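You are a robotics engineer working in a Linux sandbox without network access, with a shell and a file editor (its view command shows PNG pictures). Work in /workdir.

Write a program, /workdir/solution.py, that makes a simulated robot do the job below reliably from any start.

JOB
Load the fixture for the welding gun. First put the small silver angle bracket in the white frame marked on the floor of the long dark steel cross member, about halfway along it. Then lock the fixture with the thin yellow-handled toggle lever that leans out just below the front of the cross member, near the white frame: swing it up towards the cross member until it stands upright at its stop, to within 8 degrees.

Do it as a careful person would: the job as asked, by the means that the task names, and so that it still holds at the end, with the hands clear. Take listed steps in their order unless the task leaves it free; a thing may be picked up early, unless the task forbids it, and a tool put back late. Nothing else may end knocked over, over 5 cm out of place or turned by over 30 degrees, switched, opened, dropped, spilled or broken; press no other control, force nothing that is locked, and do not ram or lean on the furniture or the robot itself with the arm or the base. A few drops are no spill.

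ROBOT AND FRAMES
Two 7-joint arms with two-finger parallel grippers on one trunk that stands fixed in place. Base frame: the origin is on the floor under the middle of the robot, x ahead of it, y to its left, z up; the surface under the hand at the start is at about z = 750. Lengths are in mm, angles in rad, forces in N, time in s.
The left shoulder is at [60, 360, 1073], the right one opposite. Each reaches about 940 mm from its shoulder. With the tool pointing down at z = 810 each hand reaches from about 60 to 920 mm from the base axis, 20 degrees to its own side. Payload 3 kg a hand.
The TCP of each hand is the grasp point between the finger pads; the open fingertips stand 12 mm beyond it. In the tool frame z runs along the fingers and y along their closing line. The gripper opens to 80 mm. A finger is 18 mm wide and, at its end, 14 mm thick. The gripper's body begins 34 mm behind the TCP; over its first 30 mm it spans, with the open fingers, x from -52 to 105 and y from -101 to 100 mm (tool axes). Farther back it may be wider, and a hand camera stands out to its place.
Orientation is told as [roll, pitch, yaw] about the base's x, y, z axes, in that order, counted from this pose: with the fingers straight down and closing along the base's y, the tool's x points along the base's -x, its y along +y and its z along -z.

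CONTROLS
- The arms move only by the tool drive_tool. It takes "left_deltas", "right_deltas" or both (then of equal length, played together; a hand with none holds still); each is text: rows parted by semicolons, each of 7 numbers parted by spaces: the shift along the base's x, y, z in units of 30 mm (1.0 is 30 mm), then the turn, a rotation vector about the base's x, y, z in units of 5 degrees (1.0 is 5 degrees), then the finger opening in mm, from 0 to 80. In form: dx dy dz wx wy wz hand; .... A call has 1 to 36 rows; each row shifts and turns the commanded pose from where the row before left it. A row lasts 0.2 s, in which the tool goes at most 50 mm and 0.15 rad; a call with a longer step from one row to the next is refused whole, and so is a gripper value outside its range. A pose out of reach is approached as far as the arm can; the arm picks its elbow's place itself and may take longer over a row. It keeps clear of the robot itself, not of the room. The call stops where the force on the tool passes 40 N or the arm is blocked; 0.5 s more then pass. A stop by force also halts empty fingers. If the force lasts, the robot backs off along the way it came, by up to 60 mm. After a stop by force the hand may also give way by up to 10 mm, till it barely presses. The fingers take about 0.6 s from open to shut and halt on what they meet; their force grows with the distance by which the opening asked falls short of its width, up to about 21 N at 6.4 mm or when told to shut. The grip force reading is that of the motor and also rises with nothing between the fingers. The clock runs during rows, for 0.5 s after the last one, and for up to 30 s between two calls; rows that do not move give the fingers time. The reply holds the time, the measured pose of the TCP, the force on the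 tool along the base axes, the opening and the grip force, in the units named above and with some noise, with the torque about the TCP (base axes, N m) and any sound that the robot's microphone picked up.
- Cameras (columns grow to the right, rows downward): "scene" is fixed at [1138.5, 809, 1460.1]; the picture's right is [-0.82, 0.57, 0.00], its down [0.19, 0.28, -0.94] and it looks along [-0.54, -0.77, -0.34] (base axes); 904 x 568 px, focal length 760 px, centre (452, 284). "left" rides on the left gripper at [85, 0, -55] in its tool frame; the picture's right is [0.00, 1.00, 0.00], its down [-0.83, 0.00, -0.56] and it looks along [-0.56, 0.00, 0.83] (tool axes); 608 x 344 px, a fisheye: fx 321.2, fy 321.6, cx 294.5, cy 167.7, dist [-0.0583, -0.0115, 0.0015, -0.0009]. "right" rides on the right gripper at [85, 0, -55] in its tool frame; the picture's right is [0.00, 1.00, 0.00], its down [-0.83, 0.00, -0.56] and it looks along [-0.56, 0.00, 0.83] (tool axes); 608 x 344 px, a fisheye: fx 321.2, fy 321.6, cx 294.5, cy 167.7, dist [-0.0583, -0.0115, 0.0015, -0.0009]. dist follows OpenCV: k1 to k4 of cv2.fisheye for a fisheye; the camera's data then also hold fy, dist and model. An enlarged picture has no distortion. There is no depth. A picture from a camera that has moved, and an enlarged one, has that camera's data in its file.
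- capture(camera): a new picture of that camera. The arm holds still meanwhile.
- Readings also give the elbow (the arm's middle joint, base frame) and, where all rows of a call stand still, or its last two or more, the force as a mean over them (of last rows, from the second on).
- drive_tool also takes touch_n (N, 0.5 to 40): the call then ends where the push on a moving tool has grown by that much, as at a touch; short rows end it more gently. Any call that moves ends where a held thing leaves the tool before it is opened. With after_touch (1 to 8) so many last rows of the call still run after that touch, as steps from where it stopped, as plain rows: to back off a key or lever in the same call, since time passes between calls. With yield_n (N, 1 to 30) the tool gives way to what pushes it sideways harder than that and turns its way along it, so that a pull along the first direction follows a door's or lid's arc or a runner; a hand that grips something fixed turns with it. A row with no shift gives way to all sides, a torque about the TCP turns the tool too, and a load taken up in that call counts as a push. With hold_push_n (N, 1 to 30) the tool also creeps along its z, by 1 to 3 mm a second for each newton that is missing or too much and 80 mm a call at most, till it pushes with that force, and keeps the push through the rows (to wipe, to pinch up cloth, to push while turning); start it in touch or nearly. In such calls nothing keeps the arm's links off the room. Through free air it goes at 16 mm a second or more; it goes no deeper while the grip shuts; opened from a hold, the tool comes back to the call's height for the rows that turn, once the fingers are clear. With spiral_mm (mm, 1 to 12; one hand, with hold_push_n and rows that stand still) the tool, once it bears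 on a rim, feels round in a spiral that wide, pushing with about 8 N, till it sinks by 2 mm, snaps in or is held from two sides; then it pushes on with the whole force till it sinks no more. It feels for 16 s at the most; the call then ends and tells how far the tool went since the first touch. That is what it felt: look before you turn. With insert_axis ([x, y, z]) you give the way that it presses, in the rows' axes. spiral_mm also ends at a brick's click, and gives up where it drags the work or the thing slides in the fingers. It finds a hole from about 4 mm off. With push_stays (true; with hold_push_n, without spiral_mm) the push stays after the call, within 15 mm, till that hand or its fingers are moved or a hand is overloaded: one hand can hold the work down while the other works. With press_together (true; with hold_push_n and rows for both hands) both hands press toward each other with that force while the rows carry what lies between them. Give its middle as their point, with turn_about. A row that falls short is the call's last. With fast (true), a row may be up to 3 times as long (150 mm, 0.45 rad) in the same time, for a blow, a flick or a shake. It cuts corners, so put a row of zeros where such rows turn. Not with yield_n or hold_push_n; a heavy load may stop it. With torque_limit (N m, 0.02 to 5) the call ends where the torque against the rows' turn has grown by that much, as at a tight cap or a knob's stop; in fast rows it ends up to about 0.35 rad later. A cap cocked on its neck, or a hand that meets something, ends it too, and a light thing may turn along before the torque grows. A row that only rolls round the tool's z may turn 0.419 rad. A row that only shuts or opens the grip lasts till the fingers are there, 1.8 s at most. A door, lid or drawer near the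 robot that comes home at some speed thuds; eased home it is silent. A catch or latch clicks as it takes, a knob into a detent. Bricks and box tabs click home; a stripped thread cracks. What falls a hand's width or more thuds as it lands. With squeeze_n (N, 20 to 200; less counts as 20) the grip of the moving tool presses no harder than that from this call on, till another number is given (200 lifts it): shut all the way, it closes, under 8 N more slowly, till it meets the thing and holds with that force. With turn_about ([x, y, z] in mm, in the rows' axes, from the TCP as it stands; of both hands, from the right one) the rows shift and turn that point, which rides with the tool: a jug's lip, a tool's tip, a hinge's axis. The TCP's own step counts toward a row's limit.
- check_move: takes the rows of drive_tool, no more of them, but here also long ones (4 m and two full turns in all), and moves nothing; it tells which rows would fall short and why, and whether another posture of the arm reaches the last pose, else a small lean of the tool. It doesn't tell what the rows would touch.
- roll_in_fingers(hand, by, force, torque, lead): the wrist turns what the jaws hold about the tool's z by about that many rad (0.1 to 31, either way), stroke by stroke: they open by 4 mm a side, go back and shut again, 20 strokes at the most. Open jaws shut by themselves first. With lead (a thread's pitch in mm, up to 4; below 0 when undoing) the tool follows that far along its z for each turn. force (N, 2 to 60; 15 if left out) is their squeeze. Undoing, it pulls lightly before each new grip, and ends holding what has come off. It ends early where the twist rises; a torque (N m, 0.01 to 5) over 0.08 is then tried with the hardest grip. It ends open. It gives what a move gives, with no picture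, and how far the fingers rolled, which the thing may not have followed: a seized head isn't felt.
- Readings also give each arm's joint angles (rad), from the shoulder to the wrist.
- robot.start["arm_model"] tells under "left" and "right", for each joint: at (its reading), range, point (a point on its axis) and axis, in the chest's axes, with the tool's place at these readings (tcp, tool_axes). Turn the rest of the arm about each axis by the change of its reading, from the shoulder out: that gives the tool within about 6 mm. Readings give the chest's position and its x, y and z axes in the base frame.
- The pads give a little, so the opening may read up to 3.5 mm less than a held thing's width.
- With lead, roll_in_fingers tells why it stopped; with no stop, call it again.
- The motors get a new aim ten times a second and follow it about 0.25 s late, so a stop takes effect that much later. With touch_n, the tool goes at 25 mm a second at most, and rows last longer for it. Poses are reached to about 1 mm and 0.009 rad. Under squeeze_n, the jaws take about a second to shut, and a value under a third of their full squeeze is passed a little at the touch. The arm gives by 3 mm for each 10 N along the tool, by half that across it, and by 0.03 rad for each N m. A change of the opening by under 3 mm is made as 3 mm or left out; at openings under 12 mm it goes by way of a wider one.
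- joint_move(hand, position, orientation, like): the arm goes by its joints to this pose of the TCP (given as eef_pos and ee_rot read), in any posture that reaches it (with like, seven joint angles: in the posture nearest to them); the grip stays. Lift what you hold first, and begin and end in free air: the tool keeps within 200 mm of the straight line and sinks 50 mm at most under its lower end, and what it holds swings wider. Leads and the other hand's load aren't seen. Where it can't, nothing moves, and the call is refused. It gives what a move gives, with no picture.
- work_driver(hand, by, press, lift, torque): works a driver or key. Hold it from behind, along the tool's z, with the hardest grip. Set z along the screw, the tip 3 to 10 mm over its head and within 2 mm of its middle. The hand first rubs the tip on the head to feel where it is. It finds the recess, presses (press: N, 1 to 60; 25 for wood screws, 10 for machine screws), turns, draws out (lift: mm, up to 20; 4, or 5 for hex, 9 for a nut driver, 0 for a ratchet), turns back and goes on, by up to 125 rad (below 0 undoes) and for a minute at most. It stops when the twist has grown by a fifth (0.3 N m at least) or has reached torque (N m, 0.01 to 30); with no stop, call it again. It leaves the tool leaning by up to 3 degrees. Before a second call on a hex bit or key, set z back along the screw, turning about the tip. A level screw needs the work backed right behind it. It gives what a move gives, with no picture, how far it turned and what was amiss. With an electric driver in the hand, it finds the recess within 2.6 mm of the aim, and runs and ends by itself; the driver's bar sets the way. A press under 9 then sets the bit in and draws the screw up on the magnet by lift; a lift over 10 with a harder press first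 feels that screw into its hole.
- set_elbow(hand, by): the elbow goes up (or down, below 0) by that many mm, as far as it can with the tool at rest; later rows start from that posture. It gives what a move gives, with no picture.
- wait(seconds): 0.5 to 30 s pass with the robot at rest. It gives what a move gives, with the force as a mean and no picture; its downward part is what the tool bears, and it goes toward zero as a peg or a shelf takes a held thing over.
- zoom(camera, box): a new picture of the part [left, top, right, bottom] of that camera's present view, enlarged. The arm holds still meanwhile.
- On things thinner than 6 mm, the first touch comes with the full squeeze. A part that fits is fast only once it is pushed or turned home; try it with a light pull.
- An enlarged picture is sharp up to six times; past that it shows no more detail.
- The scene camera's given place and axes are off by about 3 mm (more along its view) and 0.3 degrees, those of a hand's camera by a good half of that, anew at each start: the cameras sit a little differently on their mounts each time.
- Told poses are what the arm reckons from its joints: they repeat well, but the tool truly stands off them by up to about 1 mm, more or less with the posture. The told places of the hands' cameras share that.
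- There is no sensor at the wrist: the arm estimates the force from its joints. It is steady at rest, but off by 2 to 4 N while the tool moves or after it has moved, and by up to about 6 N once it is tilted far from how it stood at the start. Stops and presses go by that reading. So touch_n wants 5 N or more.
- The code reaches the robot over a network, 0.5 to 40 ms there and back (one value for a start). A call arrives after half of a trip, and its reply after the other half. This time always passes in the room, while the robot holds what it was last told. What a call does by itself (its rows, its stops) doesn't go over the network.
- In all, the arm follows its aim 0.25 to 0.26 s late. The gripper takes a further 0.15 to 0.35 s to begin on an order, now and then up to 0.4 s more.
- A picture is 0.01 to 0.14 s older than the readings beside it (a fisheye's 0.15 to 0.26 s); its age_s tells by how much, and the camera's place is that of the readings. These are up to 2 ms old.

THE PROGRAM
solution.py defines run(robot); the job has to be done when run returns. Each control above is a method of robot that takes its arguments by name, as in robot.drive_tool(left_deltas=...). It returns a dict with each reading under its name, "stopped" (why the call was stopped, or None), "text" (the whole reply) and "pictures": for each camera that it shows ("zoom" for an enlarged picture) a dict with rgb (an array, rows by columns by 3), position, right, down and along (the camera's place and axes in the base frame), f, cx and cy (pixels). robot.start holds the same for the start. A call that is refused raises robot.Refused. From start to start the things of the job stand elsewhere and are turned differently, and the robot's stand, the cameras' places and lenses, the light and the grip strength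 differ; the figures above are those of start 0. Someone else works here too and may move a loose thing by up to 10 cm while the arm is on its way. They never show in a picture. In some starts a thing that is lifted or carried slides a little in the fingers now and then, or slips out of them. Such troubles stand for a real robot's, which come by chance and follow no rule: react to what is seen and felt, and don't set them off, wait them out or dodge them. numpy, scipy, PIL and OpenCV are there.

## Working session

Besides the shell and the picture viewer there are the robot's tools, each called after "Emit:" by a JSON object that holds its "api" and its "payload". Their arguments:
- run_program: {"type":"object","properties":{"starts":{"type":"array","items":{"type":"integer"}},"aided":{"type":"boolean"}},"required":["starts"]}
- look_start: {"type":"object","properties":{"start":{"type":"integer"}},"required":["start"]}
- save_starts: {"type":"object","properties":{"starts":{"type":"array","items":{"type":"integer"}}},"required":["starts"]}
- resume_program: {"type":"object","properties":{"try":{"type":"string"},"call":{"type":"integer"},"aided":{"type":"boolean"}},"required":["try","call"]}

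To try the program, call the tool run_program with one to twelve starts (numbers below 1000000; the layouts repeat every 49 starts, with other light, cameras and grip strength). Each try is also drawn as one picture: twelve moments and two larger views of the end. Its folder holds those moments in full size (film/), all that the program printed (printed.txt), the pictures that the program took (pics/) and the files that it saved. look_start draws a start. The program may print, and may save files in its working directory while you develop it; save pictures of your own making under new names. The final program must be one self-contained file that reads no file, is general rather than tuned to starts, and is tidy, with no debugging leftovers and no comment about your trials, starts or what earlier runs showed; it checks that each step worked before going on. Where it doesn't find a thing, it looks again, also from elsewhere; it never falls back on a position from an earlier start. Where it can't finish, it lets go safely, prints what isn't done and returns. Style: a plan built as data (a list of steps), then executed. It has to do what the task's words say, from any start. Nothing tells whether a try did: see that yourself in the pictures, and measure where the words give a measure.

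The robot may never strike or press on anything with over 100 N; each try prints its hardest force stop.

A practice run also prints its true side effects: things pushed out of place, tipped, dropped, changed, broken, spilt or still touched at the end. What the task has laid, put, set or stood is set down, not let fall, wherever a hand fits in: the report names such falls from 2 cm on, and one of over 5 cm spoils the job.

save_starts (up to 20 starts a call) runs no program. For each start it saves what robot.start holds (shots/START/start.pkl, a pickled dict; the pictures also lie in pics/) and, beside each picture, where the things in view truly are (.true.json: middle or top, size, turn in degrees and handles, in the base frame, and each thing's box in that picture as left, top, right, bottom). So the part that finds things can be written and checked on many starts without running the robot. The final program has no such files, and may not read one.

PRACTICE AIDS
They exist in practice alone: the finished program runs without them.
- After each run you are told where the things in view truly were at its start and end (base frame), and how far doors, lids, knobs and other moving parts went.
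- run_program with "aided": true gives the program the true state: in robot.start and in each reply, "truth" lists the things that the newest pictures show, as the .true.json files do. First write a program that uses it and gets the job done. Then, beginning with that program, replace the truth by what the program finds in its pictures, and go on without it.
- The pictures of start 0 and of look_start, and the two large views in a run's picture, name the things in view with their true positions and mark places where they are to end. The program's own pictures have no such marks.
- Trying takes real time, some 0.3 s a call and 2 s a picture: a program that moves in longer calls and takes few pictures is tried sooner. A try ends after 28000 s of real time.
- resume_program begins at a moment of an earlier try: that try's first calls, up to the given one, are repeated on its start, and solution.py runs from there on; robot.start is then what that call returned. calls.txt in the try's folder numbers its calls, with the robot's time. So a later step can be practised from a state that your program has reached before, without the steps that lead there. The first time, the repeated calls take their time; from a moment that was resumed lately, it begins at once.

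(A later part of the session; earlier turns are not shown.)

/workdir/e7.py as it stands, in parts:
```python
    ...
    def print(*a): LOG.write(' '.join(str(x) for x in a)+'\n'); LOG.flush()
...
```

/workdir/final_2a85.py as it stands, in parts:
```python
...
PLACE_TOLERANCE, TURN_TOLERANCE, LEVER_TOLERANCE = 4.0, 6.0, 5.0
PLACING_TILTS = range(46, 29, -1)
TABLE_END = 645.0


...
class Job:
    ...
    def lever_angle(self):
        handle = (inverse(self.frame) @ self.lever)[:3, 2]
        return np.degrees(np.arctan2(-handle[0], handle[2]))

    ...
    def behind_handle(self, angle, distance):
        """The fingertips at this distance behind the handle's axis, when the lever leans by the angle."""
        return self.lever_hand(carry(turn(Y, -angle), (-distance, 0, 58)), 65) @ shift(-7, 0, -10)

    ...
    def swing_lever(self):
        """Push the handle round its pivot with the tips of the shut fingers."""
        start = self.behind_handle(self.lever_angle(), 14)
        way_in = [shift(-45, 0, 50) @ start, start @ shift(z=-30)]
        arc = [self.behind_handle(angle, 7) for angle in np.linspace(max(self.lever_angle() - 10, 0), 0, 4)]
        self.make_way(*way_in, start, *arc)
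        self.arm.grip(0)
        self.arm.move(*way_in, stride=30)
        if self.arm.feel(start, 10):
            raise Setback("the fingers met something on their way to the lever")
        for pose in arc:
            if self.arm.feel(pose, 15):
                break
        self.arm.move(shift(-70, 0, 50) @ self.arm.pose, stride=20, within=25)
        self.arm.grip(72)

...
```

Emit:
{"api": "run_program", "payload": {"starts": [4265,4530,4000,4159], "aided": true}}

```text
start 4265: the program ran to its end; ended at 40 s after 38 calls; force stops 0; side effects: toggle clamp is still touched; picture: runs/055_start4265/film.png
truly, at the start (base frame, mm): reinforcing bracket middle [320.0, -26.0, 775.0], turned -90.0 degrees; white frame in the cross member top [970.0, 220.0, 1043.0], turned -90.0 degrees; yellow toggle lever middle [779.0, 116.0, 992.0], turned to 60.0 degrees (shut 0.0, open 60.0)
truly, at the end (base frame, mm): reinforcing bracket middle [320.0, -26.0, 775.0], turned -90.0 degrees; white frame in the cross member top [970.0, 220.0, 1043.0], turned -90.0 degrees; yellow toggle lever middle [826.0, 116.0, 993.0], turned to -0.1 degrees (shut 0.0, open 60.0); steel cross member middle [970.0, 200.0, 1070.0], turned -90.0 degrees; worn electrode cap middle [550.0, 20.0, 761.0], turned -90.0 degrees; worn electrode cap middle [530.0, 65.0, 761.0], turned -90.0 degrees; inner right clamp arm middle [1042.0, -102.0, 1120.0], turned to -0.4 degrees (shut -3.0, open 100.0); worn electrode cap middle [530.0, -25.0, 761.0], turned -90.0 degrees; marker pen middle [468.0, -40.0, 759.0], turned -95.0 degrees
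truly, parts that move: yellow toggle lever turns from 0 (shut) to 60 (open) degrees: 60 at the start, -0.1 to 60 on the way, -0.1 at the end; inner left clamp arm turns from -3 (shut) to 100 (open) degrees: -0.4 at the start, -0.4 to -0.4 on the way, -0.4 at the end; inner right clamp arm turns from -3 (shut) to 100 (open) degrees: -0.4 at the start, -0.4 to -0.4 on the way, -0.4 at the end

start 4530: the program ran to its end; ended at 41 s after 38 calls; force stops 0; side effects: toggle clamp is still touched; picture: runs/055_start4530/film.png
truly, at the start (base frame, mm): reinforcing bracket middle [276.0, 150.0, 775.0], turned -90.0 degrees; white frame in the cross member top [970.0, 270.0, 1043.0], turned -90.0 degrees; yellow toggle lever middle [779.0, 166.0, 992.0], turned to 60.0 degrees (shut 0.0, open 60.0)
truly, at the end (base frame, mm): reinforcing bracket middle [276.0, 150.0, 775.0], turned -90.0 degrees; white frame in the cross member top [970.0, 270.0, 1043.0], turned -90.0 degrees; yellow toggle lever middle [826.0, 166.0, 993.0], turned to -0.1 degrees (shut 0.0, open 60.0); steel cross member middle [970.0, 250.0, 1070.0], turned -90.0 degrees; worn electrode cap middle [550.0, 70.0, 761.0], turned -90.0 degrees; inner right clamp arm middle [1042.0, -52.0, 1120.0], turned to -0.4 degrees (shut -3.0, open 100.0); worn electrode cap middle [530.0, 115.0, 761.0], turned -90.0 degrees; worn electrode cap middle [530.0, 25.0, 761.0], turned -90.0 degrees; marker pen middle [468.0, 10.0, 759.0], turned -95.0 degrees
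truly, parts that move: yellow toggle lever turns from 0 (shut) to 60 (open) degrees: 60 at the start, -0.1 to 60 on the way, -0.1 at the end; inner right clamp arm turns from -3 (shut) to 100 (open) degrees: -0.4 at the start, -0.4 to -0.4 on the way, -0.4 at the end

start 4000: the program ran to its end; ended at 41 s after 38 calls; force stops 0; side effects: toggle clamp is still touched; picture: runs/055_start4000/film.png
truly, at the start (base frame, mm): reinforcing bracket middle [353.0, 100.0, 775.0], turned -90.0 degrees; white frame in the cross member top [970.0, 220.0, 1043.0], turned -90.0 degrees; yellow toggle lever middle [779.0, 116.0, 992.0], turned to 60.0 degrees (shut 0.0, open 60.0)
truly, at the end (base frame, mm): reinforcing bracket middle [353.0, 100.0, 775.0], turned -90.0 degrees; white frame in the cross member top [970.0, 220.0, 1043.0], turned -90.0 degrees; yellow toggle lever middle [826.0, 116.0, 993.0], turned to -0.1 degrees (shut 0.0, open 60.0); steel cross member middle [970.0, 200.0, 1070.0], turned -90.0 degrees; worn electrode cap middle [550.0, 20.0, 761.0], turned -90.0 degrees; inner right clamp arm middle [1042.0, -102.0, 1120.0], turned to -0.4 degrees (shut -3.0, open 100.0); worn electrode cap middle [530.0, 65.0, 761.0], turned -90.0 degrees; worn electrode cap middle [530.0, -25.0, 761.0], turned -90.0 degrees; marker pen middle [468.0, -40.0, 759.0], turned -95.0 degrees
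truly, parts that move: yellow toggle lever turns from 0 (shut) to 60 (open) degrees: 60 at the start, -0.1 to 60 on the way, -0.1 at the end; green weld button slides from 0 (shut) to 4 (open) mm: -0 at the start, -0 to -0 on the way, -0 at the end; inner left clamp arm turns from -3 (shut) to 100 (open) degrees: -0.4 at the start, -0.4 to -0.4 on the way, -0.4 at the end; inner right clamp arm turns from -3 (shut) to 100 (open) degrees: -0.4 at the start, -0.4 to -0.4 on the way, -0.4 at the end

start 4159: the program ran to its end; ended at 40 s after 38 calls; force stops 0; side effects: toggle clamp is still touched; picture: runs/055_start4159/film.png
truly, at the start (base frame, mm): reinforcing bracket middle [320.0, -103.0, 775.0], turned -90.0 degrees; white frame in the cross member top [970.0, 170.0, 1043.0], turned -90.0 degrees; yellow toggle lever middle [779.0, 66.0, 992.0], turned to 60.0 degrees (shut 0.0, open 60.0)
truly, at the end (base frame, mm): reinforcing bracket middle [320.0, -103.0, 775.0], turned -90.0 degrees; white frame in the cross member top [970.0, 170.0, 1043.0], turned -90.0 degrees; yellow toggle lever middle [826.0, 66.0, 993.0], turned to -0.1 degrees (shut 0.0, open 60.0); steel cross member middle [970.0, 150.0, 1070.0], turned -90.0 degrees; worn electrode cap middle [550.0, -30.0, 761.0], turned -90.0 degrees; worn electrode cap middle [530.0, 15.0, 761.0], turned -90.0 degrees; inner right clamp arm middle [1042.0, -152.0, 1120.0], turned to -0.4 degrees (shut -3.0, open 100.0); worn electrode cap middle [530.0, -75.0, 761.0], turned -90.0 degrees; marker pen middle [468.0, -90.0, 759.0], turned -95.0 degrees
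truly, parts that move: yellow toggle lever turns from 0 (shut) to 60 (open) degrees: 60 at the start, -0.1 to 60 on the way, -0.1 at the end; green weld button slides from 0 (shut) to 4 (open) mm: -0 at the start, -0 to -0 on the way, -0 at the end; white jaw button slides from 0 (shut) to 4 (open) mm: -0 at the start, -0 to -0 on the way, -0 at the end; inner left clamp arm turns from -3 (shut) to 100 (open) degrees: -0.4 at the start, -0.4 to -0.4 on the way, -0.4 at the end; inner right clamp arm turns from -3 (shut) to 100 (open) degrees: -0.4 at the start, -0.4 to -0.4 on the way, -0.4 at the end
```

```bash
cd /workdir && cp final_2a85.py solution.py; for d in runs/055_*; do echo == $d; grep -E "lever|feel|angle|stop" $d/log.txt | cut -c1-150 | paste - - - | sed 's/  */ /g; s/lean[^s]*spin[0-9]*//' | cut -c1-200; done; ls runs/054_start4159/pics | grep left.png
```

```text
== runs/055_start4000
 22.0 lever [803.9 116.2 951.6] 59.9 | true ([804.0, 116.0, 952.0], 60.0)	 30.3 feel [734.0, 116.0, 967.0]  short 0.9 [1.2, -0.6, 2.2] False 0	 30.3 lever 60.0
 30.3 angle 50	 31.9 feel [743.0, 116.0, 981.0]  short 0.4 [-1.1, 0.4, 0.5] False 0	 31.9 lever 48.5
 31.9 angle 33	 33.5 feel [755.0, 116.0, 994.0]  short 0.7 [-1.4, -0.8, 1.5] False 0	 33.5 lever 30.5
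 33.5 angle 20	 34.8 feel [765.0, 116.0, 1002.0]  short 0.7 [-0.8, -0.1, -0.1] False 0	 34.8 lever 18.0
 34.8 angle 14	 35.8 feel [770.0, 116.0, 1004.0]  short 0.8 [-1.9, 1.4, 0.8] False 0	 35.8 lever 12.7
 35.8 angle 10	 36.7 feel [776.0, 116.0, 1006.0]  short 1.0 [0.1, 1.2, 1.3] False 0	 36.7 lever -0.1
 36.7 angle 8	 37.5 feel [777.0, 116.0, 1006.0]  short 0.5 [0.4, 1.5, 1.1] False 0	 37.5 lever -0.1
 37.5 angle 6	 38.2 feel [778.0, 116.0, 1006.0]  short 0.9 [1.2, 1.6, 1.3] False 0	 38.2 lever -0.1
 38.2 angle 4	 39.0 feel [781.0, 116.0, 1007.0]  short 0.3 [0.2, 1.1, 1.0] False 0	 39.0 lever -0.1
 39.0 angle 2	 39.8 feel [783.0, 116.0, 1007.0]  short 0.8 [0.1, 0.9, 1.3] False 0	 39.8 lever -0.1
 39.8 angle 0	 40.5 feel [783.0, 116.0, 1007.0]  short 1.7 [-4.7, 0.6, 1.6] False 0	 40.5 lever -0.1
== runs/055_start4159
 21.9 lever [805.9 66.4 948.3] 60.8 | true ([804.0, 66.0, 952.0], 60.0)	 29.9 feel [736.0, 66.0, 963.0]  short 0.5 [3.2, 1.3, -1.4] False 0	 29.9 lever 60.0
 29.9 angle 50	 31.4 feel [745.0, 66.0, 978.0]  short 0.6 [1.6, -1.2, -3.1] False 0	 31.4 lever 51.6
 31.4 angle 33	 32.9 feel [756.0, 67.0, 992.0]  short 0.8 [1.8, 1.4, -1.1] False 0	 32.9 lever 31.7
 32.9 angle 20	 34.2 feel [767.0, 67.0, 998.0]  short 0.4 [0.1, 1.1, -0.8] False 0	 34.2 lever 17.8
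 34.2 angle 14	 35.2 feel [773.0, 66.0, 1001.0]  short 0.6 [3.1, -0.1, -1.6] False 0	 35.2 lever 11.8
 35.2 angle 10	 36.1 feel [778.0, 67.0, 1002.0]  short 1.0 [4.4, 0.5, 0.0] False 0	 36.1 lever -0.1
 36.1 angle 8	 36.8 feel [778.0, 66.0, 1002.0]  short 0.6 [3.8, -0.1, -1.2] False 0	 36.8 lever -0.1
 36.8 angle 6	 37.5 feel [781.0, 66.0, 1003.0]  short 0.6 [3.9, 1.4, 0.3] False 0	 37.5 lever -0.1
 37.5 angle 4	 38.3 feel [783.0, 67.0, 1004.0]  short 0.7 [5.9, 0.6, -0.2] False 0	 38.3 lever -0.1
 38.3 angle 2	 39.0 feel [783.0, 67.0, 1004.0]  short 1.5 [-0.9, 3.0, -0.1] False 0	 39.0 lever -0.1
 39.0 angle 0	 39.7 feel [784.0, 67.0, 1004.0]  short 3.4 [-11.6, 7.0, -0.4] False 0	 39.7 lever -0.1
== runs/055_start4265
 22.0 lever [804.3 116.6 952.4] 60.6 | true ([804.0, 116.0, 952.0], 60.0)	 30.4 feel [735.0, 117.0, 966.0]  short 0.4 [-0.3, -2.5, -0.3] False 0	 30.4 lever 60.0
 30.4 angle 50	 31.9 feel [744.0, 117.0, 982.0]  short 0.7 [-0.9, -0.5, -0.4] False 0	 31.9 lever 47.5
 31.9 angle 33	 33.5 feel [754.0, 117.0, 995.0]  short 0.7 [-4.0, 0.7, -1.1] False 0	 33.5 lever 31.2
 33.5 angle 20	 34.8 feel [766.0, 116.0, 1003.0]  short 0.7 [-1.4, -0.4, -1.4] False 0	 34.8 lever 17.1
 34.8 angle 14	 35.8 feel [772.0, 116.0, 1005.0]  short 0.5 [-1.1, -1.2, 0.4] False 0	 35.8 lever 11.0
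 35.8 angle 10	 36.5 feel [775.0, 117.0, 1007.0]  short 1.0 [-0.6, -1.5, -0.2] False 0	 36.5 lever -0.1
 36.5 angle 8	 37.3 feel [777.0, 116.0, 1006.0]  short 1.0 [-1.1, -1.1, -0.6] False 0	 37.3 lever -0.1
 37.3 angle 6	 38.0 feel [779.0, 116.0, 1008.0]  short 0.7 [-1.4, -0.3, 0.2] False 0	 38.0 lever -0.1
 38.0 angle 4	 38.8 feel [781.0, 116.0, 1008.0]  short 0.5 [-0.9, -1.3, -0.9] False 0	 38.8 lever -0.1
 38.8 angle 2	 39.6 feel [783.0, 117.0, 1008.0]  short 0.8 [-3.4, -0.6, -1.3] False 0	 39.6 lever -0.1
 39.6 angle 0	 40.3 feel [783.0, 117.0, 1008.0]  short 2.7 [-10.6, 1.2, -1.3] False 0	 40.3 lever -0.1
== runs/055_start4530
 22.2 lever [805.3 165.7 952.7] 60.4 | true ([804.0, 166.0, 952.0], 60.0)	 30.5 feel [736.0, 165.0, 967.0]  short 0.6 [-0.5, -0.6, 0.5] False 0	 30.5 lever 60.0
 30.5 angle 50	 32.0 feel [744.0, 165.0, 983.0]  short 0.5 [-0.8, -0.8, -2.0] False 0	 32.0 lever 46.5
 32.0 angle 33	 33.6 feel [756.0, 167.0, 995.0]  short 1.6 [-1.4, -0.8, -0.7] False 0	 33.6 lever 29.8
 33.6 angle 20	 34.9 feel [766.0, 166.0, 1003.0]  short 1.2 [-1.4, -0.1, -0.5] False 0	 34.9 lever 17.0
 34.9 angle 14	 35.9 feel [772.0, 166.0, 1005.0]  short 0.2 [-2.7, -1.4, 0.8] False 0	 35.9 lever 10.4
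 35.9 angle 10	 36.9 feel [777.0, 165.0, 1006.0]  short 1.0 [-1.3, -0.3, 0.6] False 0	 36.9 lever -0.1
 36.9 angle 8	 37.6 feel [778.0, 166.0, 1007.0]  short 0.5 [-0.6, -0.6, 0.4] False 0	 37.6 lever -0.1
 37.6 angle 6	 38.4 feel [780.0, 165.0, 1008.0]  short 0.8 [-0.2, -0.1, 0.3] False 0	 38.4 lever -0.1
 38.4 angle 4	 39.1 feel [782.0, 166.0, 1008.0]  short 0.4 [0.2, -0.9, -0.3] False 0	 39.1 lever -0.1
 39.1 angle 2	 39.9 feel [783.0, 166.0, 1009.0]  short 1.1 [-2.1, 0.4, -0.6] False 0	 39.9 lever -0.1
 39.9 angle 0	 40.6 feel [783.0, 166.0, 1009.0]  short 2.9 [-11.3, 2.9, 1.9] False 0	 40.6 lever -0.1
000_left.png
017_left.png
054_left.png
089_left.png
122_left.png
152_left.png
183_left.png
214_left.png
244_left.png
```

```bash
cd /workdir && python - <<'EOF'
from PIL import Image
a=Image.open('runs/054_start4159/pics/017_left.png'); b=Image.open('runs/054_start4159/pics/244_left.png'); c=Image.open('runs/054_start4159/pics/214_left.png')
w=Image.new('RGB',(1216,1376)); w.paste(a.resize((1216,688)),(0,0)); w.paste(b.resize((1216,688)),(0,688)); w.save('v/caps4159.png')
p='src/g_job.py'; s=open(p).read()
old='''        """Push the handle round its pivot with the tips of the shut fingers."""'''
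new='''        """Push the handle round its pivot with the tips of the shut fingers, till the toggle snaps to its stop."""'''
assert old in s; s=s.replace(old,new)
old='''        arc = [self.behind_handle(angle, 7) for angle in np.linspace(max(self.lever_angle() - 10, 0), 0, 4)]
'''
new='''        angles = np.linspace(max(self.lever_angle() - 10, PUSHED_TO), PUSHED_TO, 4)
        arc = [self.behind_handle(angle, 7) for angle in angles]
'''
assert old in s; s=s.replace(old,new)
s=s.replace('''PLACING_TILTS = range(46, 29, -1)
''','''PLACING_TILTS = range(46, 29, -1)
PUSHED_TO = 3.5
''')
open(p,'w').write(s)
EOF
cat src/[a-y]_*.py > solution.py; diff solution.py final_2a85.py; awk 'length>120' solution.py
```

```text
639d638
< PUSHED_TO = 3.5
1158c1157
<         """Push the handle round its pivot with the tips of the shut fingers, till the toggle snaps to its stop."""
---
>         """Push the handle round its pivot with the tips of the shut fingers."""
1161,1162c1160
<         angles = np.linspace(max(self.lever_angle() - 10, PUSHED_TO), PUSHED_TO, 4)
<         arc = [self.behind_handle(angle, 7) for angle in angles]
---
>         arc = [self.behind_handle(angle, 7) for angle in np.linspace(max(self.lever_angle() - 10, 0), 0, 4)]
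```

View /workdir/v/caps4159.png

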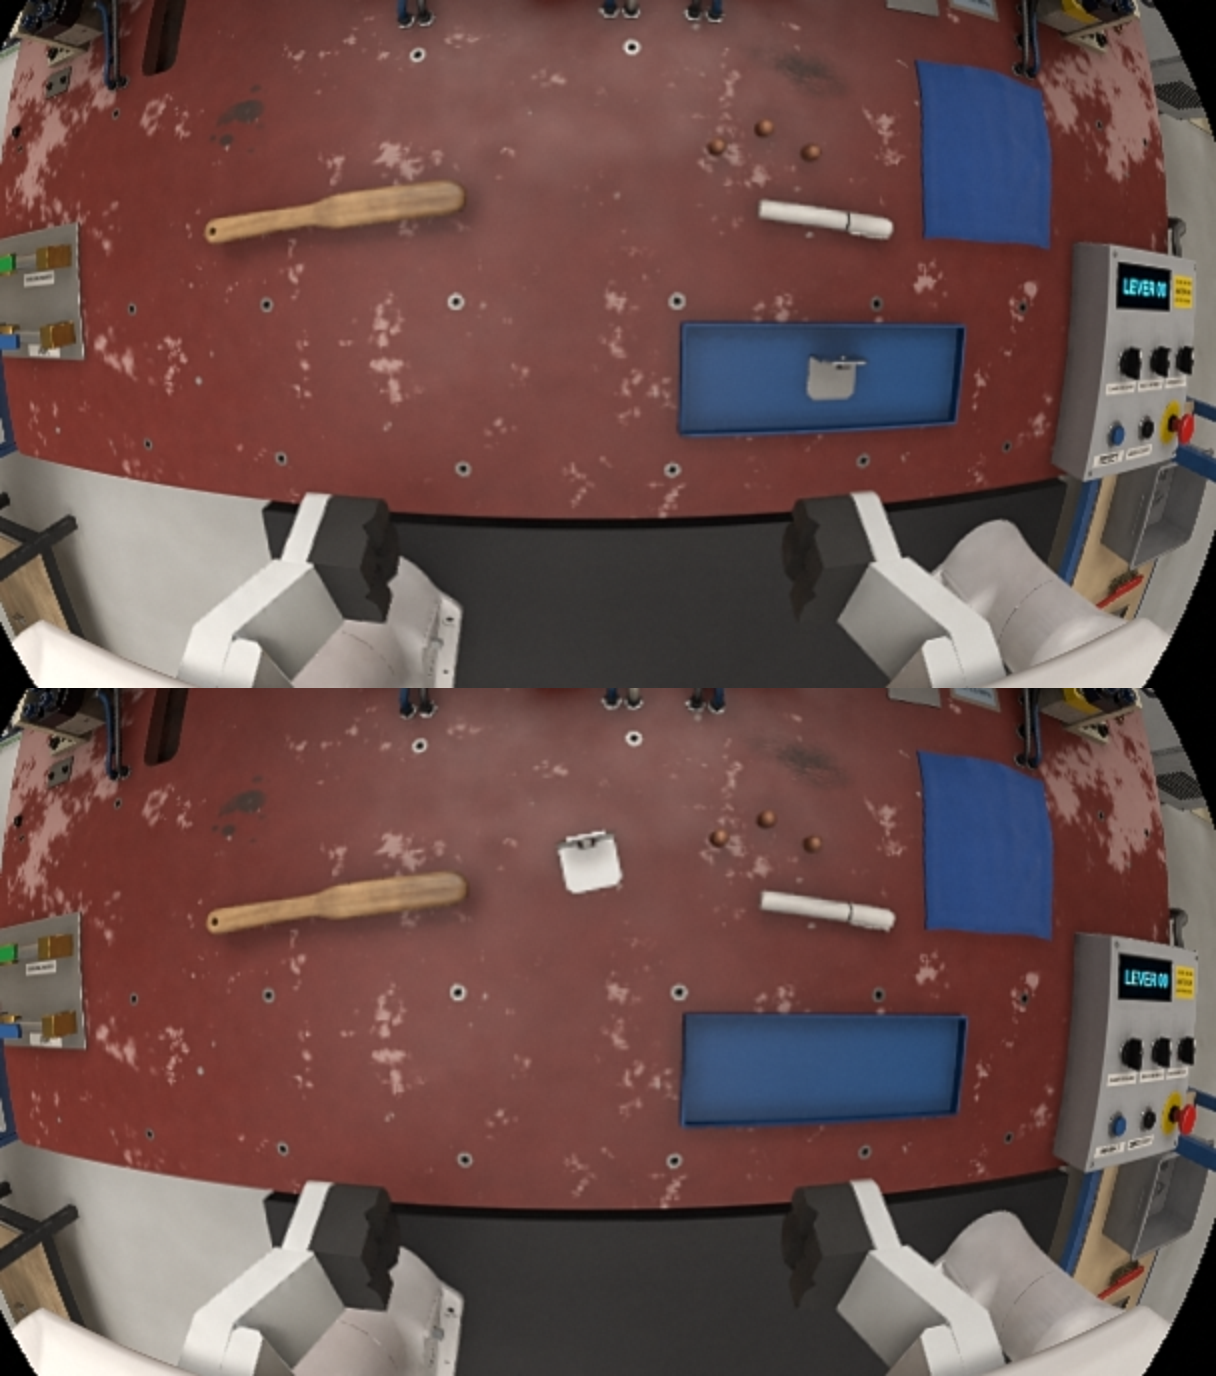

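```bash
cd /workdir && md5sum solution.py && python -c "
print([(n, n % 49) for n in range(5000, 5000+24*51, 51)])"
```

```text
19d15fb5e346c258bab534b6beada9d5  solution.py
[(5000, 2), (5051, 4), (5102, 6), (5153, 8), (5204, 10), (5255, 12), (5306, 14), (5357, 16), (5408, 18), (5459, 20), (5510, 22), (5561, 24), (5612, 26), (5663, 28), (5714, 30), (5765, 32), (5816, 34), (5867, 36), (5918, 38), (5969, 40), (6020, 42), (6071, 44), (6122, 46), (6173, 48)]
```

Emit:
{"api": "run_program", "payload": {"starts": [5000,5051,5102,5153,5204,5255,5306,5357,5408,5459,5510,5561]}}

```text
start 5000: the program ran to its end; ended at 103 s after 67 calls; force stops 0; side effects: none; picture: runs/056_start5000/film.png
truly, at the start (base frame, mm): reinforcing bracket middle [320.0, -26.0, 775.0], turned -90.0 degrees; white frame in the cross member top [970.0, 220.0, 1043.0], turned -90.0 degrees; yellow toggle lever middle [779.0, 116.0, 992.0], turned to 60.0 degrees (shut 0.0, open 60.0)
truly, at the end (base frame, mm): reinforcing bracket middle [970.0, 220.0, 1065.0], turned -90.0 degrees; white frame in the cross member top [970.0, 220.0, 1043.0], turned -90.0 degrees; yellow toggle lever middle [826.0, 116.0, 993.0], turned to -0.1 degrees (shut 0.0, open 60.0); steel cross member middle [970.0, 200.0, 1070.0], turned -90.0 degrees; worn electrode cap middle [530.0, 65.0, 761.0], turned -90.0 degrees; worn electrode cap middle [550.0, 20.0, 761.0], turned -90.0 degrees
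truly, parts that move: yellow toggle lever turns from 0 (shut) to 60 (open) degrees: 60 at the start, -0.1 to 60 on the way, -0.1 at the end; inner left clamp arm turns from -3 (shut) to 100 (open) degrees: -0.4 at the start, -0.4 to -0.4 on the way, -0.4 at the end; clamp switch turns from 0 (shut) to 60 (open) degrees: 0 at the start, 0 to 0 on the way, 0 at the end; blue reset button slides from 0 (shut) to 4 (open) mm: -0 at the start, -0 to -0 on the way, -0 at the end; weld switch turns from 0 (shut) to 60 (open) degrees: 0 at the start, 0 to 0 on the way, 0 at the end; upper electrode arm turns from -11 (shut) to 4 (open) degrees: 0 at the start, 0 to 0 on the way, 0 at the end; inner right clamp arm turns from -3 (shut) to 100 (open) degrees: -0.4 at the start, -0.4 to -0.4 on the way, -0.4 at the end; outer left clamp arm turns from -3 (shut) to 100 (open) degrees: -0.4 at the start, -0.4 to -0.4 on the way, -0.4 at the end
The bracket is in the white frame and the lever is locked.

start 5051: the program ran to its end; ended at 244 s after 158 calls; force stops 0; side effects: none; picture: runs/056_start5051/film.png
truly, at the start (base frame, mm): reinforcing bracket middle [320.0, 193.0, 775.0], turned -90.0 degrees; white frame in the cross member top [970.0, 270.0, 1043.0], turned -90.0 degrees; yellow toggle lever middle [779.0, 166.0, 992.0], turned to 60.0 degrees (shut 0.0, open 60.0)
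truly, at the end (base frame, mm): reinforcing bracket middle [970.0, 271.0, 1065.0], turned -90.0 degrees; white frame in the cross member top [970.0, 270.0, 1043.0], turned -90.0 degrees; yellow toggle lever middle [826.0, 166.0, 993.0], turned to -0.1 degrees (shut 0.0, open 60.0); steel cross member middle [970.0, 250.0, 1070.0], turned -90.0 degrees; worn electrode cap middle [530.0, 115.0, 761.0], turned -90.0 degrees; worn electrode cap middle [550.0, 70.0, 761.0], turned -90.0 degrees
truly, parts that move: yellow toggle lever turns from 0 (shut) to 60 (open) degrees: 60 at the start, -0.1 to 60 on the way, -0.1 at the end; green weld button slides from 0 (shut) to 4 (open) mm: -0 at the start, -0 to -0 on the way, -0 at the end; white jaw button slides from 0 (shut) to 4 (open) mm: -0 at the start, -0 to -0 on the way, -0 at the end; inner left clamp arm turns from -3 (shut) to 100 (open) degrees: -0.4 at the start, -0.4 to -0.4 on the way, -0.4 at the end; upper electrode arm turns from -11 (shut) to 4 (open) degrees: 0 at the start, 0 to 0 on the way, 0 at the end; inner right clamp arm turns from -3 (shut) to 100 (open) degrees: -0.4 at the start, -0.4 to -0.4 on the way, -0.4 at the end; outer left clamp arm turns from -3 (shut) to 100 (open) degrees: -0.4 at the start, -0.4 to -0.4 on the way, -0.4 at the end
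Could not pick up the bracket: the bracket slipped in or out of the fingers
Could not pick up the bracket: the bracket slipped in or out of the fingers
Could not pick up the bracket: the bracket slipped in or out of the fingers
The bracket is in the white frame and the lever is locked.

start 5102: the program ran to its end; ended at 130 s after 87 calls; force stops 0; side effects: none; picture: runs/056_start5102/film.png
truly, at the start (base frame, mm): reinforcing bracket middle [320.0, -78.0, 775.0], turned -90.0 degrees; white frame in the cross member top [970.0, 220.0, 1043.0], turned -90.0 degrees; yellow toggle lever middle [779.0, 116.0, 992.0], turned to 60.0 degrees (shut 0.0, open 60.0)
truly, at the end (base frame, mm): reinforcing bracket middle [970.0, 220.0, 1065.0], turned -90.0 degrees; white frame in the cross member top [970.0, 220.0, 1043.0], turned -90.0 degrees; yellow toggle lever middle [826.0, 116.0, 993.0], turned to -0.1 degrees (shut 0.0, open 60.0); steel cross member middle [970.0, 200.0, 1070.0], turned -90.0 degrees; worn electrode cap middle [530.0, 65.0, 761.0], turned -90.0 degrees; worn electrode cap middle [550.0, 20.0, 761.0], turned -90.0 degrees
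truly, parts that move: yellow toggle lever turns from 0 (shut) to 60 (open) degrees: 60 at the start, -0.1 to 60 on the way, -0.1 at the end; inner left clamp arm turns from -3 (shut) to 100 (open) degrees: -0.4 at the start, -0.4 to -0.4 on the way, -0.4 at the end; clamp switch turns from 0 (shut) to 60 (open) degrees: 0 at the start, 0 to 0 on the way, 0 at the end; blue reset button slides from 0 (shut) to 4 (open) mm: -0 at the start, -0 to -0 on the way, -0 at the end; weld switch turns from 0 (shut) to 60 (open) degrees: 0 at the start, 0 to 0 on the way, 0 at the end; zero count button slides from 0 (shut) to 4 (open) mm: -0 at the start, -0 to -0 on the way, -0 at the end; upper electrode arm turns from -11 (shut) to 4 (open) degrees: 0 at the start, 0 to 0 on the way, 0 at the end; inner right clamp arm turns from -3 (shut) to 100 (open) degrees: -0.4 at the start, -0.4 to -0.4 on the way, -0.4 at the end
Could not pick up the bracket: the bracket is not where it was
The bracket is in the white frame and the lever is locked.

start 5153: the program ran to its end; ended at 992 s after 595 calls; force stops 0; side effects: none; picture: runs/056_start5153/film.png
truly, at the start (base frame, mm): reinforcing bracket middle [234.0, 100.0, 775.0], turned -90.0 degrees; white frame in the cross member top [970.0, 220.0, 1043.0], turned -90.0 degrees; yellow toggle lever middle [779.0, 116.0, 992.0], turned to 60.0 degrees (shut 0.0, open 60.0)
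truly, at the end (base frame, mm): reinforcing bracket middle [967.0, 220.0, 1065.0], turned -90.0 degrees; white frame in the cross member top [970.0, 220.0, 1043.0], turned -90.0 degrees; yellow toggle lever middle [826.0, 116.0, 993.0], turned to -0.1 degrees (shut 0.0, open 60.0); steel cross member middle [970.0, 200.0, 1070.0], turned -90.0 degrees; worn electrode cap middle [530.0, 65.0, 761.0], turned -90.0 degrees; worn electrode cap middle [550.0, 20.0, 761.0], turned -90.0 degrees
truly, parts that move: yellow toggle lever turns from 0 (shut) to 60 (open) degrees: 60 at the start, -0.1 to 60 on the way, -0.1 at the end; green weld button slides from 0 (shut) to 4 (open) mm: -0 at the start, -0 to -0 on the way, -0 at the end; white jaw button slides from 0 (shut) to 4 (open) mm: -0 at the start, -0 to -0 on the way, -0 at the end; inner left clamp arm turns from -3 (shut) to 100 (open) degrees: -0.4 at the start, -0.4 to -0.4 on the way, -0.4 at the end; upper electrode arm turns from -11 (shut) to 4 (open) degrees: 0 at the start, 0 to 0 on the way, 0 at the end; inner right clamp arm turns from -3 (shut) to 100 (open) degrees: -0.4 at the start, -0.4 to -0.4 on the way, -0.4 at the end; outer left clamp arm turns from -3 (shut) to 100 (open) degrees: -0.4 at the start, -0.4 to -0.4 on the way, -0.4 at the end
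Could not pick up the bracket: the bracket slipped in or out of the fingers
Could not pick up the bracket: the bracket slipped in or out of the fingers
Could not pick up the bracket: the bracket slipped in or out of the fingers
Could not pick up the bracket: the bracket slipped in or out of the fingers
Could not pick up the bracket: the bracket slipped in or out of the fingers
Could not pick up the bracket: the bracket slipped in or out of the fingers
Could not pick up the bracket: the bracket slipped in or out of the fingers
Could not pick up the bracket: the bracket slipped in or out of the fingers
Could not pick up the bracket: the bracket slipped in or out of the fingers
Could not pick up the bracket: the bracket slipped in or out of the fingers
Could not pick up the bracket: the bracket slipped in or out of the fingers
Could not pick up the bracket: the bracket slipped in or out of the fingers
Could not pick up the bracket: the bracket slipped in or out of the fingers
Could not pick up the bracket: the bracket slipped in or out of the fingers
Could not set the bracket in the white frame: the bracket slipped in or out of the fingers
The bracket is in the white frame and the lever is locked.

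start 5204: the program ran to its end; ended at 288 s after 176 calls; force stops 0; side effects: none; picture: runs/056_start5204/film.png
truly, at the start (base frame, mm): reinforcing bracket middle [320.0, 193.0, 775.0], turned -90.0 degrees; white frame in the cross member top [970.0, 220.0, 1043.0], turned -90.0 degrees; yellow toggle lever middle [779.0, 116.0, 992.0], turned to 60.0 degrees (shut 0.0, open 60.0)
truly, at the end (base frame, mm): reinforcing bracket middle [968.0, 220.0, 1065.0], turned -91.0 degrees; white frame in the cross member top [970.0, 220.0, 1043.0], turned -90.0 degrees; yellow toggle lever middle [826.0, 116.0, 993.0], turned to -0.1 degrees (shut 0.0, open 60.0); steel cross member middle [970.0, 200.0, 1070.0], turned -90.0 degrees; worn electrode cap middle [530.0, 65.0, 761.0], turned -90.0 degrees; worn electrode cap middle [550.0, 20.0, 761.0], turned -90.0 degrees
truly, parts that move: yellow toggle lever turns from 0 (shut) to 60 (open) degrees: 60 at the start, -0.1 to 60 on the way, -0.1 at the end; green weld button slides from 0 (shut) to 4 (open) mm: -0 at the start, -0 to -0 on the way, -0 at the end; inner left clamp arm turns from -3 (shut) to 100 (open) degrees: -0.4 at the start, -0.4 to -0.4 on the way, -0.4 at the end; inner right clamp arm turns from -3 (shut) to 100 (open) degrees: -0.4 at the start, -0.4 to -0.4 on the way, -0.4 at the end; upper electrode arm turns from -11 (shut) to 4 (open) degrees: 0 at the start, 0 to 0 on the way, 0 at the end; outer left clamp arm turns from -3 (shut) to 100 (open) degrees: -0.4 at the start, -0.4 to -0.4 on the way, -0.4 at the end
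Could not pick up the bracket: the bracket slipped in or out of the fingers
Could not carry the bracket to the cross member: the bracket slipped in or out of the fingers
Could not pick up the bracket: the bracket slipped in or out of the fingers
The bracket is in the white frame and the lever is locked.

start 5255: the program ran to its end; ended at 126 s after 76 calls; force stops 0; side effects: none; picture: runs/056_start5255/film.png
truly, at the start (base frame, mm): reinforcing bracket middle [320.0, -66.0, 775.0], turned -90.0 degrees; white frame in the cross member top [970.0, 220.0, 1043.0], turned -90.0 degrees; yellow toggle lever middle [779.0, 116.0, 992.0], turned to 60.0 degrees (shut 0.0, open 60.0)
truly, at the end (base frame, mm): reinforcing bracket middle [970.0, 220.0, 1065.0], turned -90.0 degrees; white frame in the cross member top [970.0, 220.0, 1043.0], turned -90.0 degrees; yellow toggle lever middle [826.0, 116.0, 993.0], turned to -0.1 degrees (shut 0.0, open 60.0); steel cross member middle [970.0, 200.0, 1070.0], turned -90.0 degrees; worn electrode cap middle [530.0, 65.0, 761.0], turned -90.0 degrees; worn electrode cap middle [550.0, 20.0, 761.0], turned -90.0 degrees
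truly, parts that move: yellow toggle lever turns from 0 (shut) to 60 (open) degrees: 60 at the start, -0.1 to 60 on the way, -0.1 at the end; green weld button slides from 0 (shut) to 4 (open) mm: -0 at the start, -0 to -0 on the way, -0 at the end; white jaw button slides from 0 (shut) to 4 (open) mm: -0 at the start, -0 to -0 on the way, -0 at the end; inner left clamp arm turns from -3 (shut) to 100 (open) degrees: -0.4 at the start, -0.4 to -0.4 on the way, -0.4 at the end; clamp switch turns from 0 (shut) to 60 (open) degrees: 0 at the start, 0 to 0 on the way, 0 at the end; blue reset button slides from 0 (shut) to 4 (open) mm: -0 at the start, -0 to -0 on the way, -0 at the end; weld switch turns from 0 (shut) to 60 (open) degrees: 0 at the start, 0 to 0 on the way, 0 at the end; zero count button slides from 0 (shut) to 4 (open) mm: -0 at the start, -0 to -0 on the way, -0 at the end
The bracket is in the white frame and the lever is locked.

start 5306: the program ran to its end; ended at 103 s after 67 calls; force stops 0; side effects: none; picture: runs/056_start5306/film.png
truly, at the start (base frame, mm): reinforcing bracket middle [320.0, -86.0, 775.0], turned -90.0 degrees; white frame in the cross member top [970.0, 220.0, 1043.0], turned -90.0 degrees; yellow toggle lever middle [779.0, 116.0, 992.0], turned to 60.0 degrees (shut 0.0, open 60.0)
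truly, at the end (base frame, mm): reinforcing bracket middle [971.0, 220.0, 1065.0], turned -90.0 degrees; white frame in the cross member top [970.0, 220.0, 1043.0], turned -90.0 degrees; yellow toggle lever middle [826.0, 116.0, 993.0], turned to -0.1 degrees (shut 0.0, open 60.0); steel cross member middle [970.0, 200.0, 1070.0], turned -90.0 degrees; worn electrode cap middle [530.0, 65.0, 761.0], turned -90.0 degrees; worn electrode cap middle [550.0, 20.0, 761.0], turned -90.0 degrees
truly, parts that move: yellow toggle lever turns from 0 (shut) to 60 (open) degrees: 60 at the start, -0.1 to 60 on the way, -0.1 at the end; white jaw button slides from 0 (shut) to 4 (open) mm: -0 at the start, -0 to -0 on the way, -0 at the end; inner left clamp arm turns from -3 (shut) to 100 (open) degrees: -0.4 at the start, -0.4 to -0.4 on the way, -0.4 at the end; clamp switch turns from 0 (shut) to 60 (open) degrees: 0 at the start, 0 to 0 on the way, 0 at the end; blue reset button slides from 0 (shut) to 4 (open) mm: -0 at the start, -0 to -0 on the way, -0 at the end; weld switch turns from 0 (shut) to 60 (open) degrees: 0 at the start, 0 to 0 on the way, 0 at the end; zero count button slides from 0 (shut) to 4 (open) mm: -0 at the start, -0 to -0 on the way, -0 at the end; upper electrode arm turns from -11 (shut) to 4 (open) degrees: 0 at the start, 0 to 0 on the way, 0 at the end
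The bracket is in the white frame and the lever is locked.

start 5357: the program ran to its end; ended at 110 s after 72 calls; force stops 0; side effects: none; picture: runs/056_start5357/film.png
truly, at the start (base frame, mm): reinforcing bracket middle [320.0, 43.0, 775.0], turned -90.0 degrees; white frame in the cross member top [970.0, 270.0, 1043.0], turned -90.0 degrees; yellow toggle lever middle [779.0, 166.0, 992.0], turned to 60.0 degrees (shut 0.0, open 60.0)
truly, at the end (base frame, mm): reinforcing bracket middle [969.0, 269.0, 1065.0], turned -90.0 degrees; yellow toggle lever middle [826.0, 166.0, 993.0], turned to -0.1 degrees (shut 0.0, open 60.0); steel cross member middle [970.0, 250.0, 1070.0], turned -90.0 degrees; worn electrode cap middle [530.0, 115.0, 761.0], turned -90.0 degrees; worn electrode cap middle [550.0, 70.0, 761.0], turned -90.0 degrees
truly, parts that move: yellow toggle lever turns from 0 (shut) to 60 (open) degrees: 60 at the start, -0.1 to 60 on the way, -0.1 at the end; green weld button slides from 0 (shut) to 4 (open) mm: -0 at the start, -0 to -0 on the way, -0 at the end; white jaw button slides from 0 (shut) to 4 (open) mm: -0 at the start, -0 to -0 on the way, -0 at the end; clamp switch turns from 0 (shut) to 60 (open) degrees: 0 at the start, 0 to 0 on the way, 0 at the end; blue reset button slides from 0 (shut) to 4 (open) mm: -0 at the start, -0 to -0 on the way, -0 at the end; inner left clamp arm turns from -3 (shut) to 100 (open) degrees: -0.4 at the start, -0.4 to -0.4 on the way, -0.4 at the end; upper electrode arm turns from -11 (shut) to 4 (open) degrees: 0 at the start, 0 to 0 on the way, 0 at the end; inner right clamp arm turns from -3 (shut) to 100 (open) degrees: -0.4 at the start, -0.4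 to -0.4 on the way, -0.4 at the end
The bracket is in the white frame and the lever is locked.

start 5408: the program ran to its end; ended at 102 s after 67 calls; force stops 0; side effects: none; picture: runs/056_start5408/film.png
truly, at the start (base frame, mm): reinforcing bracket middle [354.0, 100.0, 775.0], turned -90.0 degrees; white frame in the cross member top [970.0, 220.0, 1043.0], turned -90.0 degrees; yellow toggle lever middle [779.0, 116.0, 992.0], turned to 60.0 degrees (shut 0.0, open 60.0)
truly, at the end (base frame, mm): reinforcing bracket middle [972.0, 220.0, 1065.0], turned -90.0 degrees; white frame in the cross member top [970.0, 220.0, 1043.0], turned -90.0 degrees; yellow toggle lever middle [826.0, 116.0, 993.0], turned to -0.1 degrees (shut 0.0, open 60.0); steel cross member middle [970.0, 200.0, 1070.0], turned -90.0 degrees; worn electrode cap middle [530.0, 65.0, 761.0], turned -90.0 degrees; worn electrode cap middle [550.0, 20.0, 761.0], turned -90.0 degrees
truly, parts that move: yellow toggle lever turns from 0 (shut) to 60 (open) degrees: 60 at the start, -0.1 to 60 on the way, -0.1 at the end; green weld button slides from 0 (shut) to 4 (open) mm: -0 at the start, -0 to -0 on the way, -0 at the end; white jaw button slides from 0 (shut) to 4 (open) mm: -0 at the start, -0 to -0 on the way, -0 at the end; inner left clamp arm turns from -3 (shut) to 100 (open) degrees: -0.4 at the start, -0.4 to -0.4 on the way, -0.4 at the end; upper electrode arm turns from -11 (shut) to 4 (open) degrees: 0 at the start, 0 to 0 on the way, 0 at the end; inner right clamp arm turns from -3 (shut) to 100 (open) degrees: -0.4 at the start, -0.4 to -0.4 on the way, -0.4 at the end; outer left clamp arm turns from -3 (shut) to 100 (open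) degrees: -0.4 at the start, -0.4 to -0.4 on the way, -0.4 at the end
The bracket is in the white frame and the lever is locked.

start 5459: the program ran to its end; ended at 100 s after 67 calls; force stops 0; side effects: none; picture: runs/056_start5459/film.png
truly, at the start (base frame, mm): reinforcing bracket middle [368.0, 100.0, 775.0], turned -90.0 degrees; white frame in the cross member top [970.0, 220.0, 1043.0], turned -90.0 degrees; yellow toggle lever middle [779.0, 116.0, 992.0], turned to 60.0 degrees (shut 0.0, open 60.0)
truly, at the end (base frame, mm): reinforcing bracket middle [970.0, 220.0, 1065.0], turned -90.0 degrees; white frame in the cross member top [970.0, 220.0, 1043.0], turned -90.0 degrees; yellow toggle lever middle [826.0, 116.0, 993.0], turned to -0.1 degrees (shut 0.0, open 60.0); steel cross member middle [970.0, 200.0, 1070.0], turned -90.0 degrees; worn electrode cap middle [530.0, 65.0, 761.0], turned -90.0 degrees; worn electrode cap middle [550.0, 20.0, 761.0], turned -90.0 degrees
truly, parts that move: yellow toggle lever turns from 0 (shut) to 60 (open) degrees: 60 at the start, -0.1 to 60 on the way, -0.1 at the end; green weld button slides from 0 (shut) to 4 (open) mm: -0 at the start, -0 to -0 on the way, -0 at the end; white jaw button slides from 0 (shut) to 4 (open) mm: -0 at the start, -0 to -0 on the way, -0 at the end; inner left clamp arm turns from -3 (shut) to 100 (open) degrees: -0.4 at the start, -0.4 to -0.4 on the way, -0.4 at the end; upper electrode arm turns from -11 (shut) to 4 (open) degrees: 0 at the start, 0 to 0 on the way, 0 at the end; inner right clamp arm turns from -3 (shut) to 100 (open) degrees: -0.4 at the start, -0.4 to -0.4 on the way, -0.4 at the end; outer left clamp arm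 turns from -3 (shut) to 100 (open) degrees: -0.4 at the start, -0.4 to -0.4 on the way, -0.4 at the end
The bracket is in the white frame and the lever is locked.

start 5510: the program ran to its end; ended at 2222 s after 518 calls; force stops 0; side effects: none; picture: runs/056_start5510/film.png
truly, at the start (base frame, mm): reinforcing bracket middle [276.0, 150.0, 775.0], turned -90.0 degrees; white frame in the cross member top [970.0, 270.0, 1043.0], turned -90.0 degrees; yellow toggle lever middle [779.0, 166.0, 992.0], turned to 60.0 degrees (shut 0.0, open 60.0)
truly, at the end (base frame, mm): reinforcing bracket middle [668.0, 234.0, 775.0], turned -118.0 degrees; white frame in the cross member top [970.0, 270.0, 1043.0], turned -90.0 degrees; yellow toggle lever middle [779.0, 166.0, 992.0], turned to 60.0 degrees (shut 0.0, open 60.0)
truly, parts that move: yellow toggle lever turns from 0 (shut) to 60 (open) degrees: 60 at the start, 60 to 60 on the way, 60 at the end; green weld button slides from 0 (shut) to 4 (open) mm: -0 at the start, -0 to -0 on the way, -0 at the end; white jaw button slides from 0 (shut) to 4 (open) mm: -0 at the start, -0 to -0 on the way, -0 at the end; clamp switch turns from 0 (shut) to 60 (open) degrees: 0 at the start, 0 to 0 on the way, 0 at the end; weld switch turns from 0 (shut) to 60 (open) degrees: 0 at the start, 0 to 0 on the way, 0 at the end; blue reset button slides from 0 (shut) to 4 (open) mm: -0 at the start, -0 to -0 on the way, -0 at the end; program dial turns from 0 (shut) to 90 (open) degrees: 0 at the start, 0 to 0 on the way, 0 at the end; zero count button slides from 0 (shut) to 4 (open) mm: -0 at the start, -0 to -0 on the way, -0 at the end
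Could not pick up the bracket: the bracket slipped in or out of the fingers
Could not carry the bracket to the cross member: the bracket slipped in or out of the fingers
Could not pick up the bracket: the bracket was not found
Could not pick up the bracket: the bracket was not found
Could not pick up the bracket: the bracket was not found
Could not pick up the bracket: the bracket was not found
Could not pick up the bracket: the bracket was not found
Could not pick up the bracket: the bracket was not found
Could not pick up the bracket: the bracket was not found
Not done: pick up the bracket; carry the bracket to the cross member; set the bracket in the white frame; see that the bracket sits in the frame; find the lever; swing the lever upright; see that the lever stands upright; take the hands clear

start 5561: the program ran to its end; ended at 384 s after 229 calls; force stops 0; side effects: none; picture: runs/056_start5561/film.png
truly, at the start (base frame, mm): reinforcing bracket middle [320.0, 168.0, 775.0], turned -90.0 degrees; white frame in the cross member top [970.0, 220.0, 1043.0], turned -90.0 degrees; yellow toggle lever middle [779.0, 116.0, 992.0], turned to 60.0 degrees (shut 0.0, open 60.0)
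truly, at the end (base frame, mm): reinforcing bracket middle [971.0, 220.0, 1065.0], turned -90.0 degrees; white frame in the cross member top [970.0, 220.0, 1043.0], turned -90.0 degrees; yellow toggle lever middle [826.0, 116.0, 993.0], turned to -0.1 degrees (shut 0.0, open 60.0); steel cross member middle [970.0, 200.0, 1070.0], turned -90.0 degrees; worn electrode cap middle [530.0, 65.0, 761.0], turned -90.0 degrees; worn electrode cap middle [550.0, 20.0, 761.0], turned -90.0 degrees
truly, parts that move: yellow toggle lever turns from 0 (shut) to 60 (open) degrees: 60 at the start, -0.1 to 60 on the way, -0.1 at the end; inner left clamp arm turns from -3 (shut) to 100 (open) degrees: -0.4 at the start, -0.4 to -0.4 on the way, -0.4 at the end; upper electrode arm turns from -11 (shut) to 4 (open) degrees: 0 at the start, 0 to 0 on the way, 0 at the end; inner right clamp arm turns from -3 (shut) to 100 (open) degrees: -0.4 at the start, -0.4 to -0.4 on the way, -0.4 at the end; outer left clamp arm turns from -3 (shut) to 100 (open) degrees: -0.4 at the start, -0.4 to -0.4 on the way, -0.4 at the end
Could not pick up the bracket: the bracket slipped in or out of the fingers
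Could not pick up the bracket: the bracket is not where it was
Could not pick up the bracket: the bracket slipped in or out of the fingers
Could not pick up the bracket: the bracket slipped in or out of the fingers
Could not pick up the bracket: the bracket slipped in or out of the fingers
The bracket is in the white frame and the lever is locked.
```

```bash
cd /workdir && cp solution.py final_19d1.py && rm -rf src_19d1 && cp -r src src_19d1 && ls runs/056_start5510/pics | grep -v json | tr '\n' ' ' | cut -c1-900; echo; sed -n 60,110p runs/056_start5510/calls.txt | tr '\n' ';'
```

```text
000_left.png 000_right.png 000_scene.png 006_zoom.png 007_zoom.png 017_left.png 018_zoom.png 021_zoom.png 032_zoom.png 037_zoom.png 055_left.png 056_zoom.png 059_zoom.png 076_zoom.png 081_zoom.png 112_left.png 113_zoom.png 114_zoom.png 115_zoom.png 116_zoom.png 120_zoom.png 127_left.png 128_zoom.png 129_zoom.png 130_zoom.png 132_zoom.png 135_zoom.png 140_zoom.png 142_zoom.png 151_left.png 152_zoom.png 153_zoom.png 154_zoom.png 155_zoom.png 159_zoom.png 166_left.png 167_zoom.png 168_zoom.png 169_zoom.png 170_zoom.png 173_zoom.png 186_left.png 187_zoom.png 188_zoom.png 190_zoom.png 197_left.png 198_zoom.png 199_zoom.png 200_zoom.png 201_zoom.png 204_zoom.png 209_zoom.png 211_zoom.png 220_left.png 221_zoom.png 222_zoom.png 223_zoom.png 224_zoom.png 227_zoom.png 233_left.png 234_zoom.png 235_zoom.png 236_zoom.png 238_zoom.png 240_zoom.png 253_left.png 254_zoom.png 255_zoom.png 256_zoom.png 2

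60 87.2 s check_move;61 89.1 s drive_tool;62 94.6 s drive_tool;63 94.6 s zoom;64 96.4 s drive_tool;65 98.9 s drive_tool;66 100.2 s drive_tool;67 100.2 s zoom;68 101.8 s drive_tool;69 104.1 s drive_tool;70 106.0 s drive_tool;71 109.9 s drive_tool;72 109.9 s check_move;73 111.4 s drive_tool;74 111.5 s check_move;75 113.0 s drive_tool;76 115.6 s joint_move;77 116.9 s drive_tool;78 119.0 s drive_tool;79 120.1 s drive_tool;80 122.0 s drive_tool;81 123.3 s drive_tool;82 125.0 s drive_tool;83 125.0 s check_move;84 127.1 s drive_tool;85 127.9 s joint_move;86 129.2 s drive_tool;87 131.7 s drive_tool;88 133.2 s drive_tool;89 133.2 s check_move;90 134.5 s drive_tool;91 135.2 s joint_move;92 136.5 s drive_tool;93 136.5 s capture;94 136.9 s zoom;95 138.9 s zoom;96 141.4 s zoom;97 143.1 s zoom;98 176.6 s drive_tool;99 176.6 s zoom;100 199.9 s drive_tool;101 199.9 s check_move;102 202.4 s drive_tool;103 203.9 s joint_move;104 205.2 s drive_tool;105 205.2 s capture;106 205.6 s zoom;107 208.0 s zoom;108 210.8 s zoom;109 213.4 s zoom;110 245.9 s drive_tool;
```

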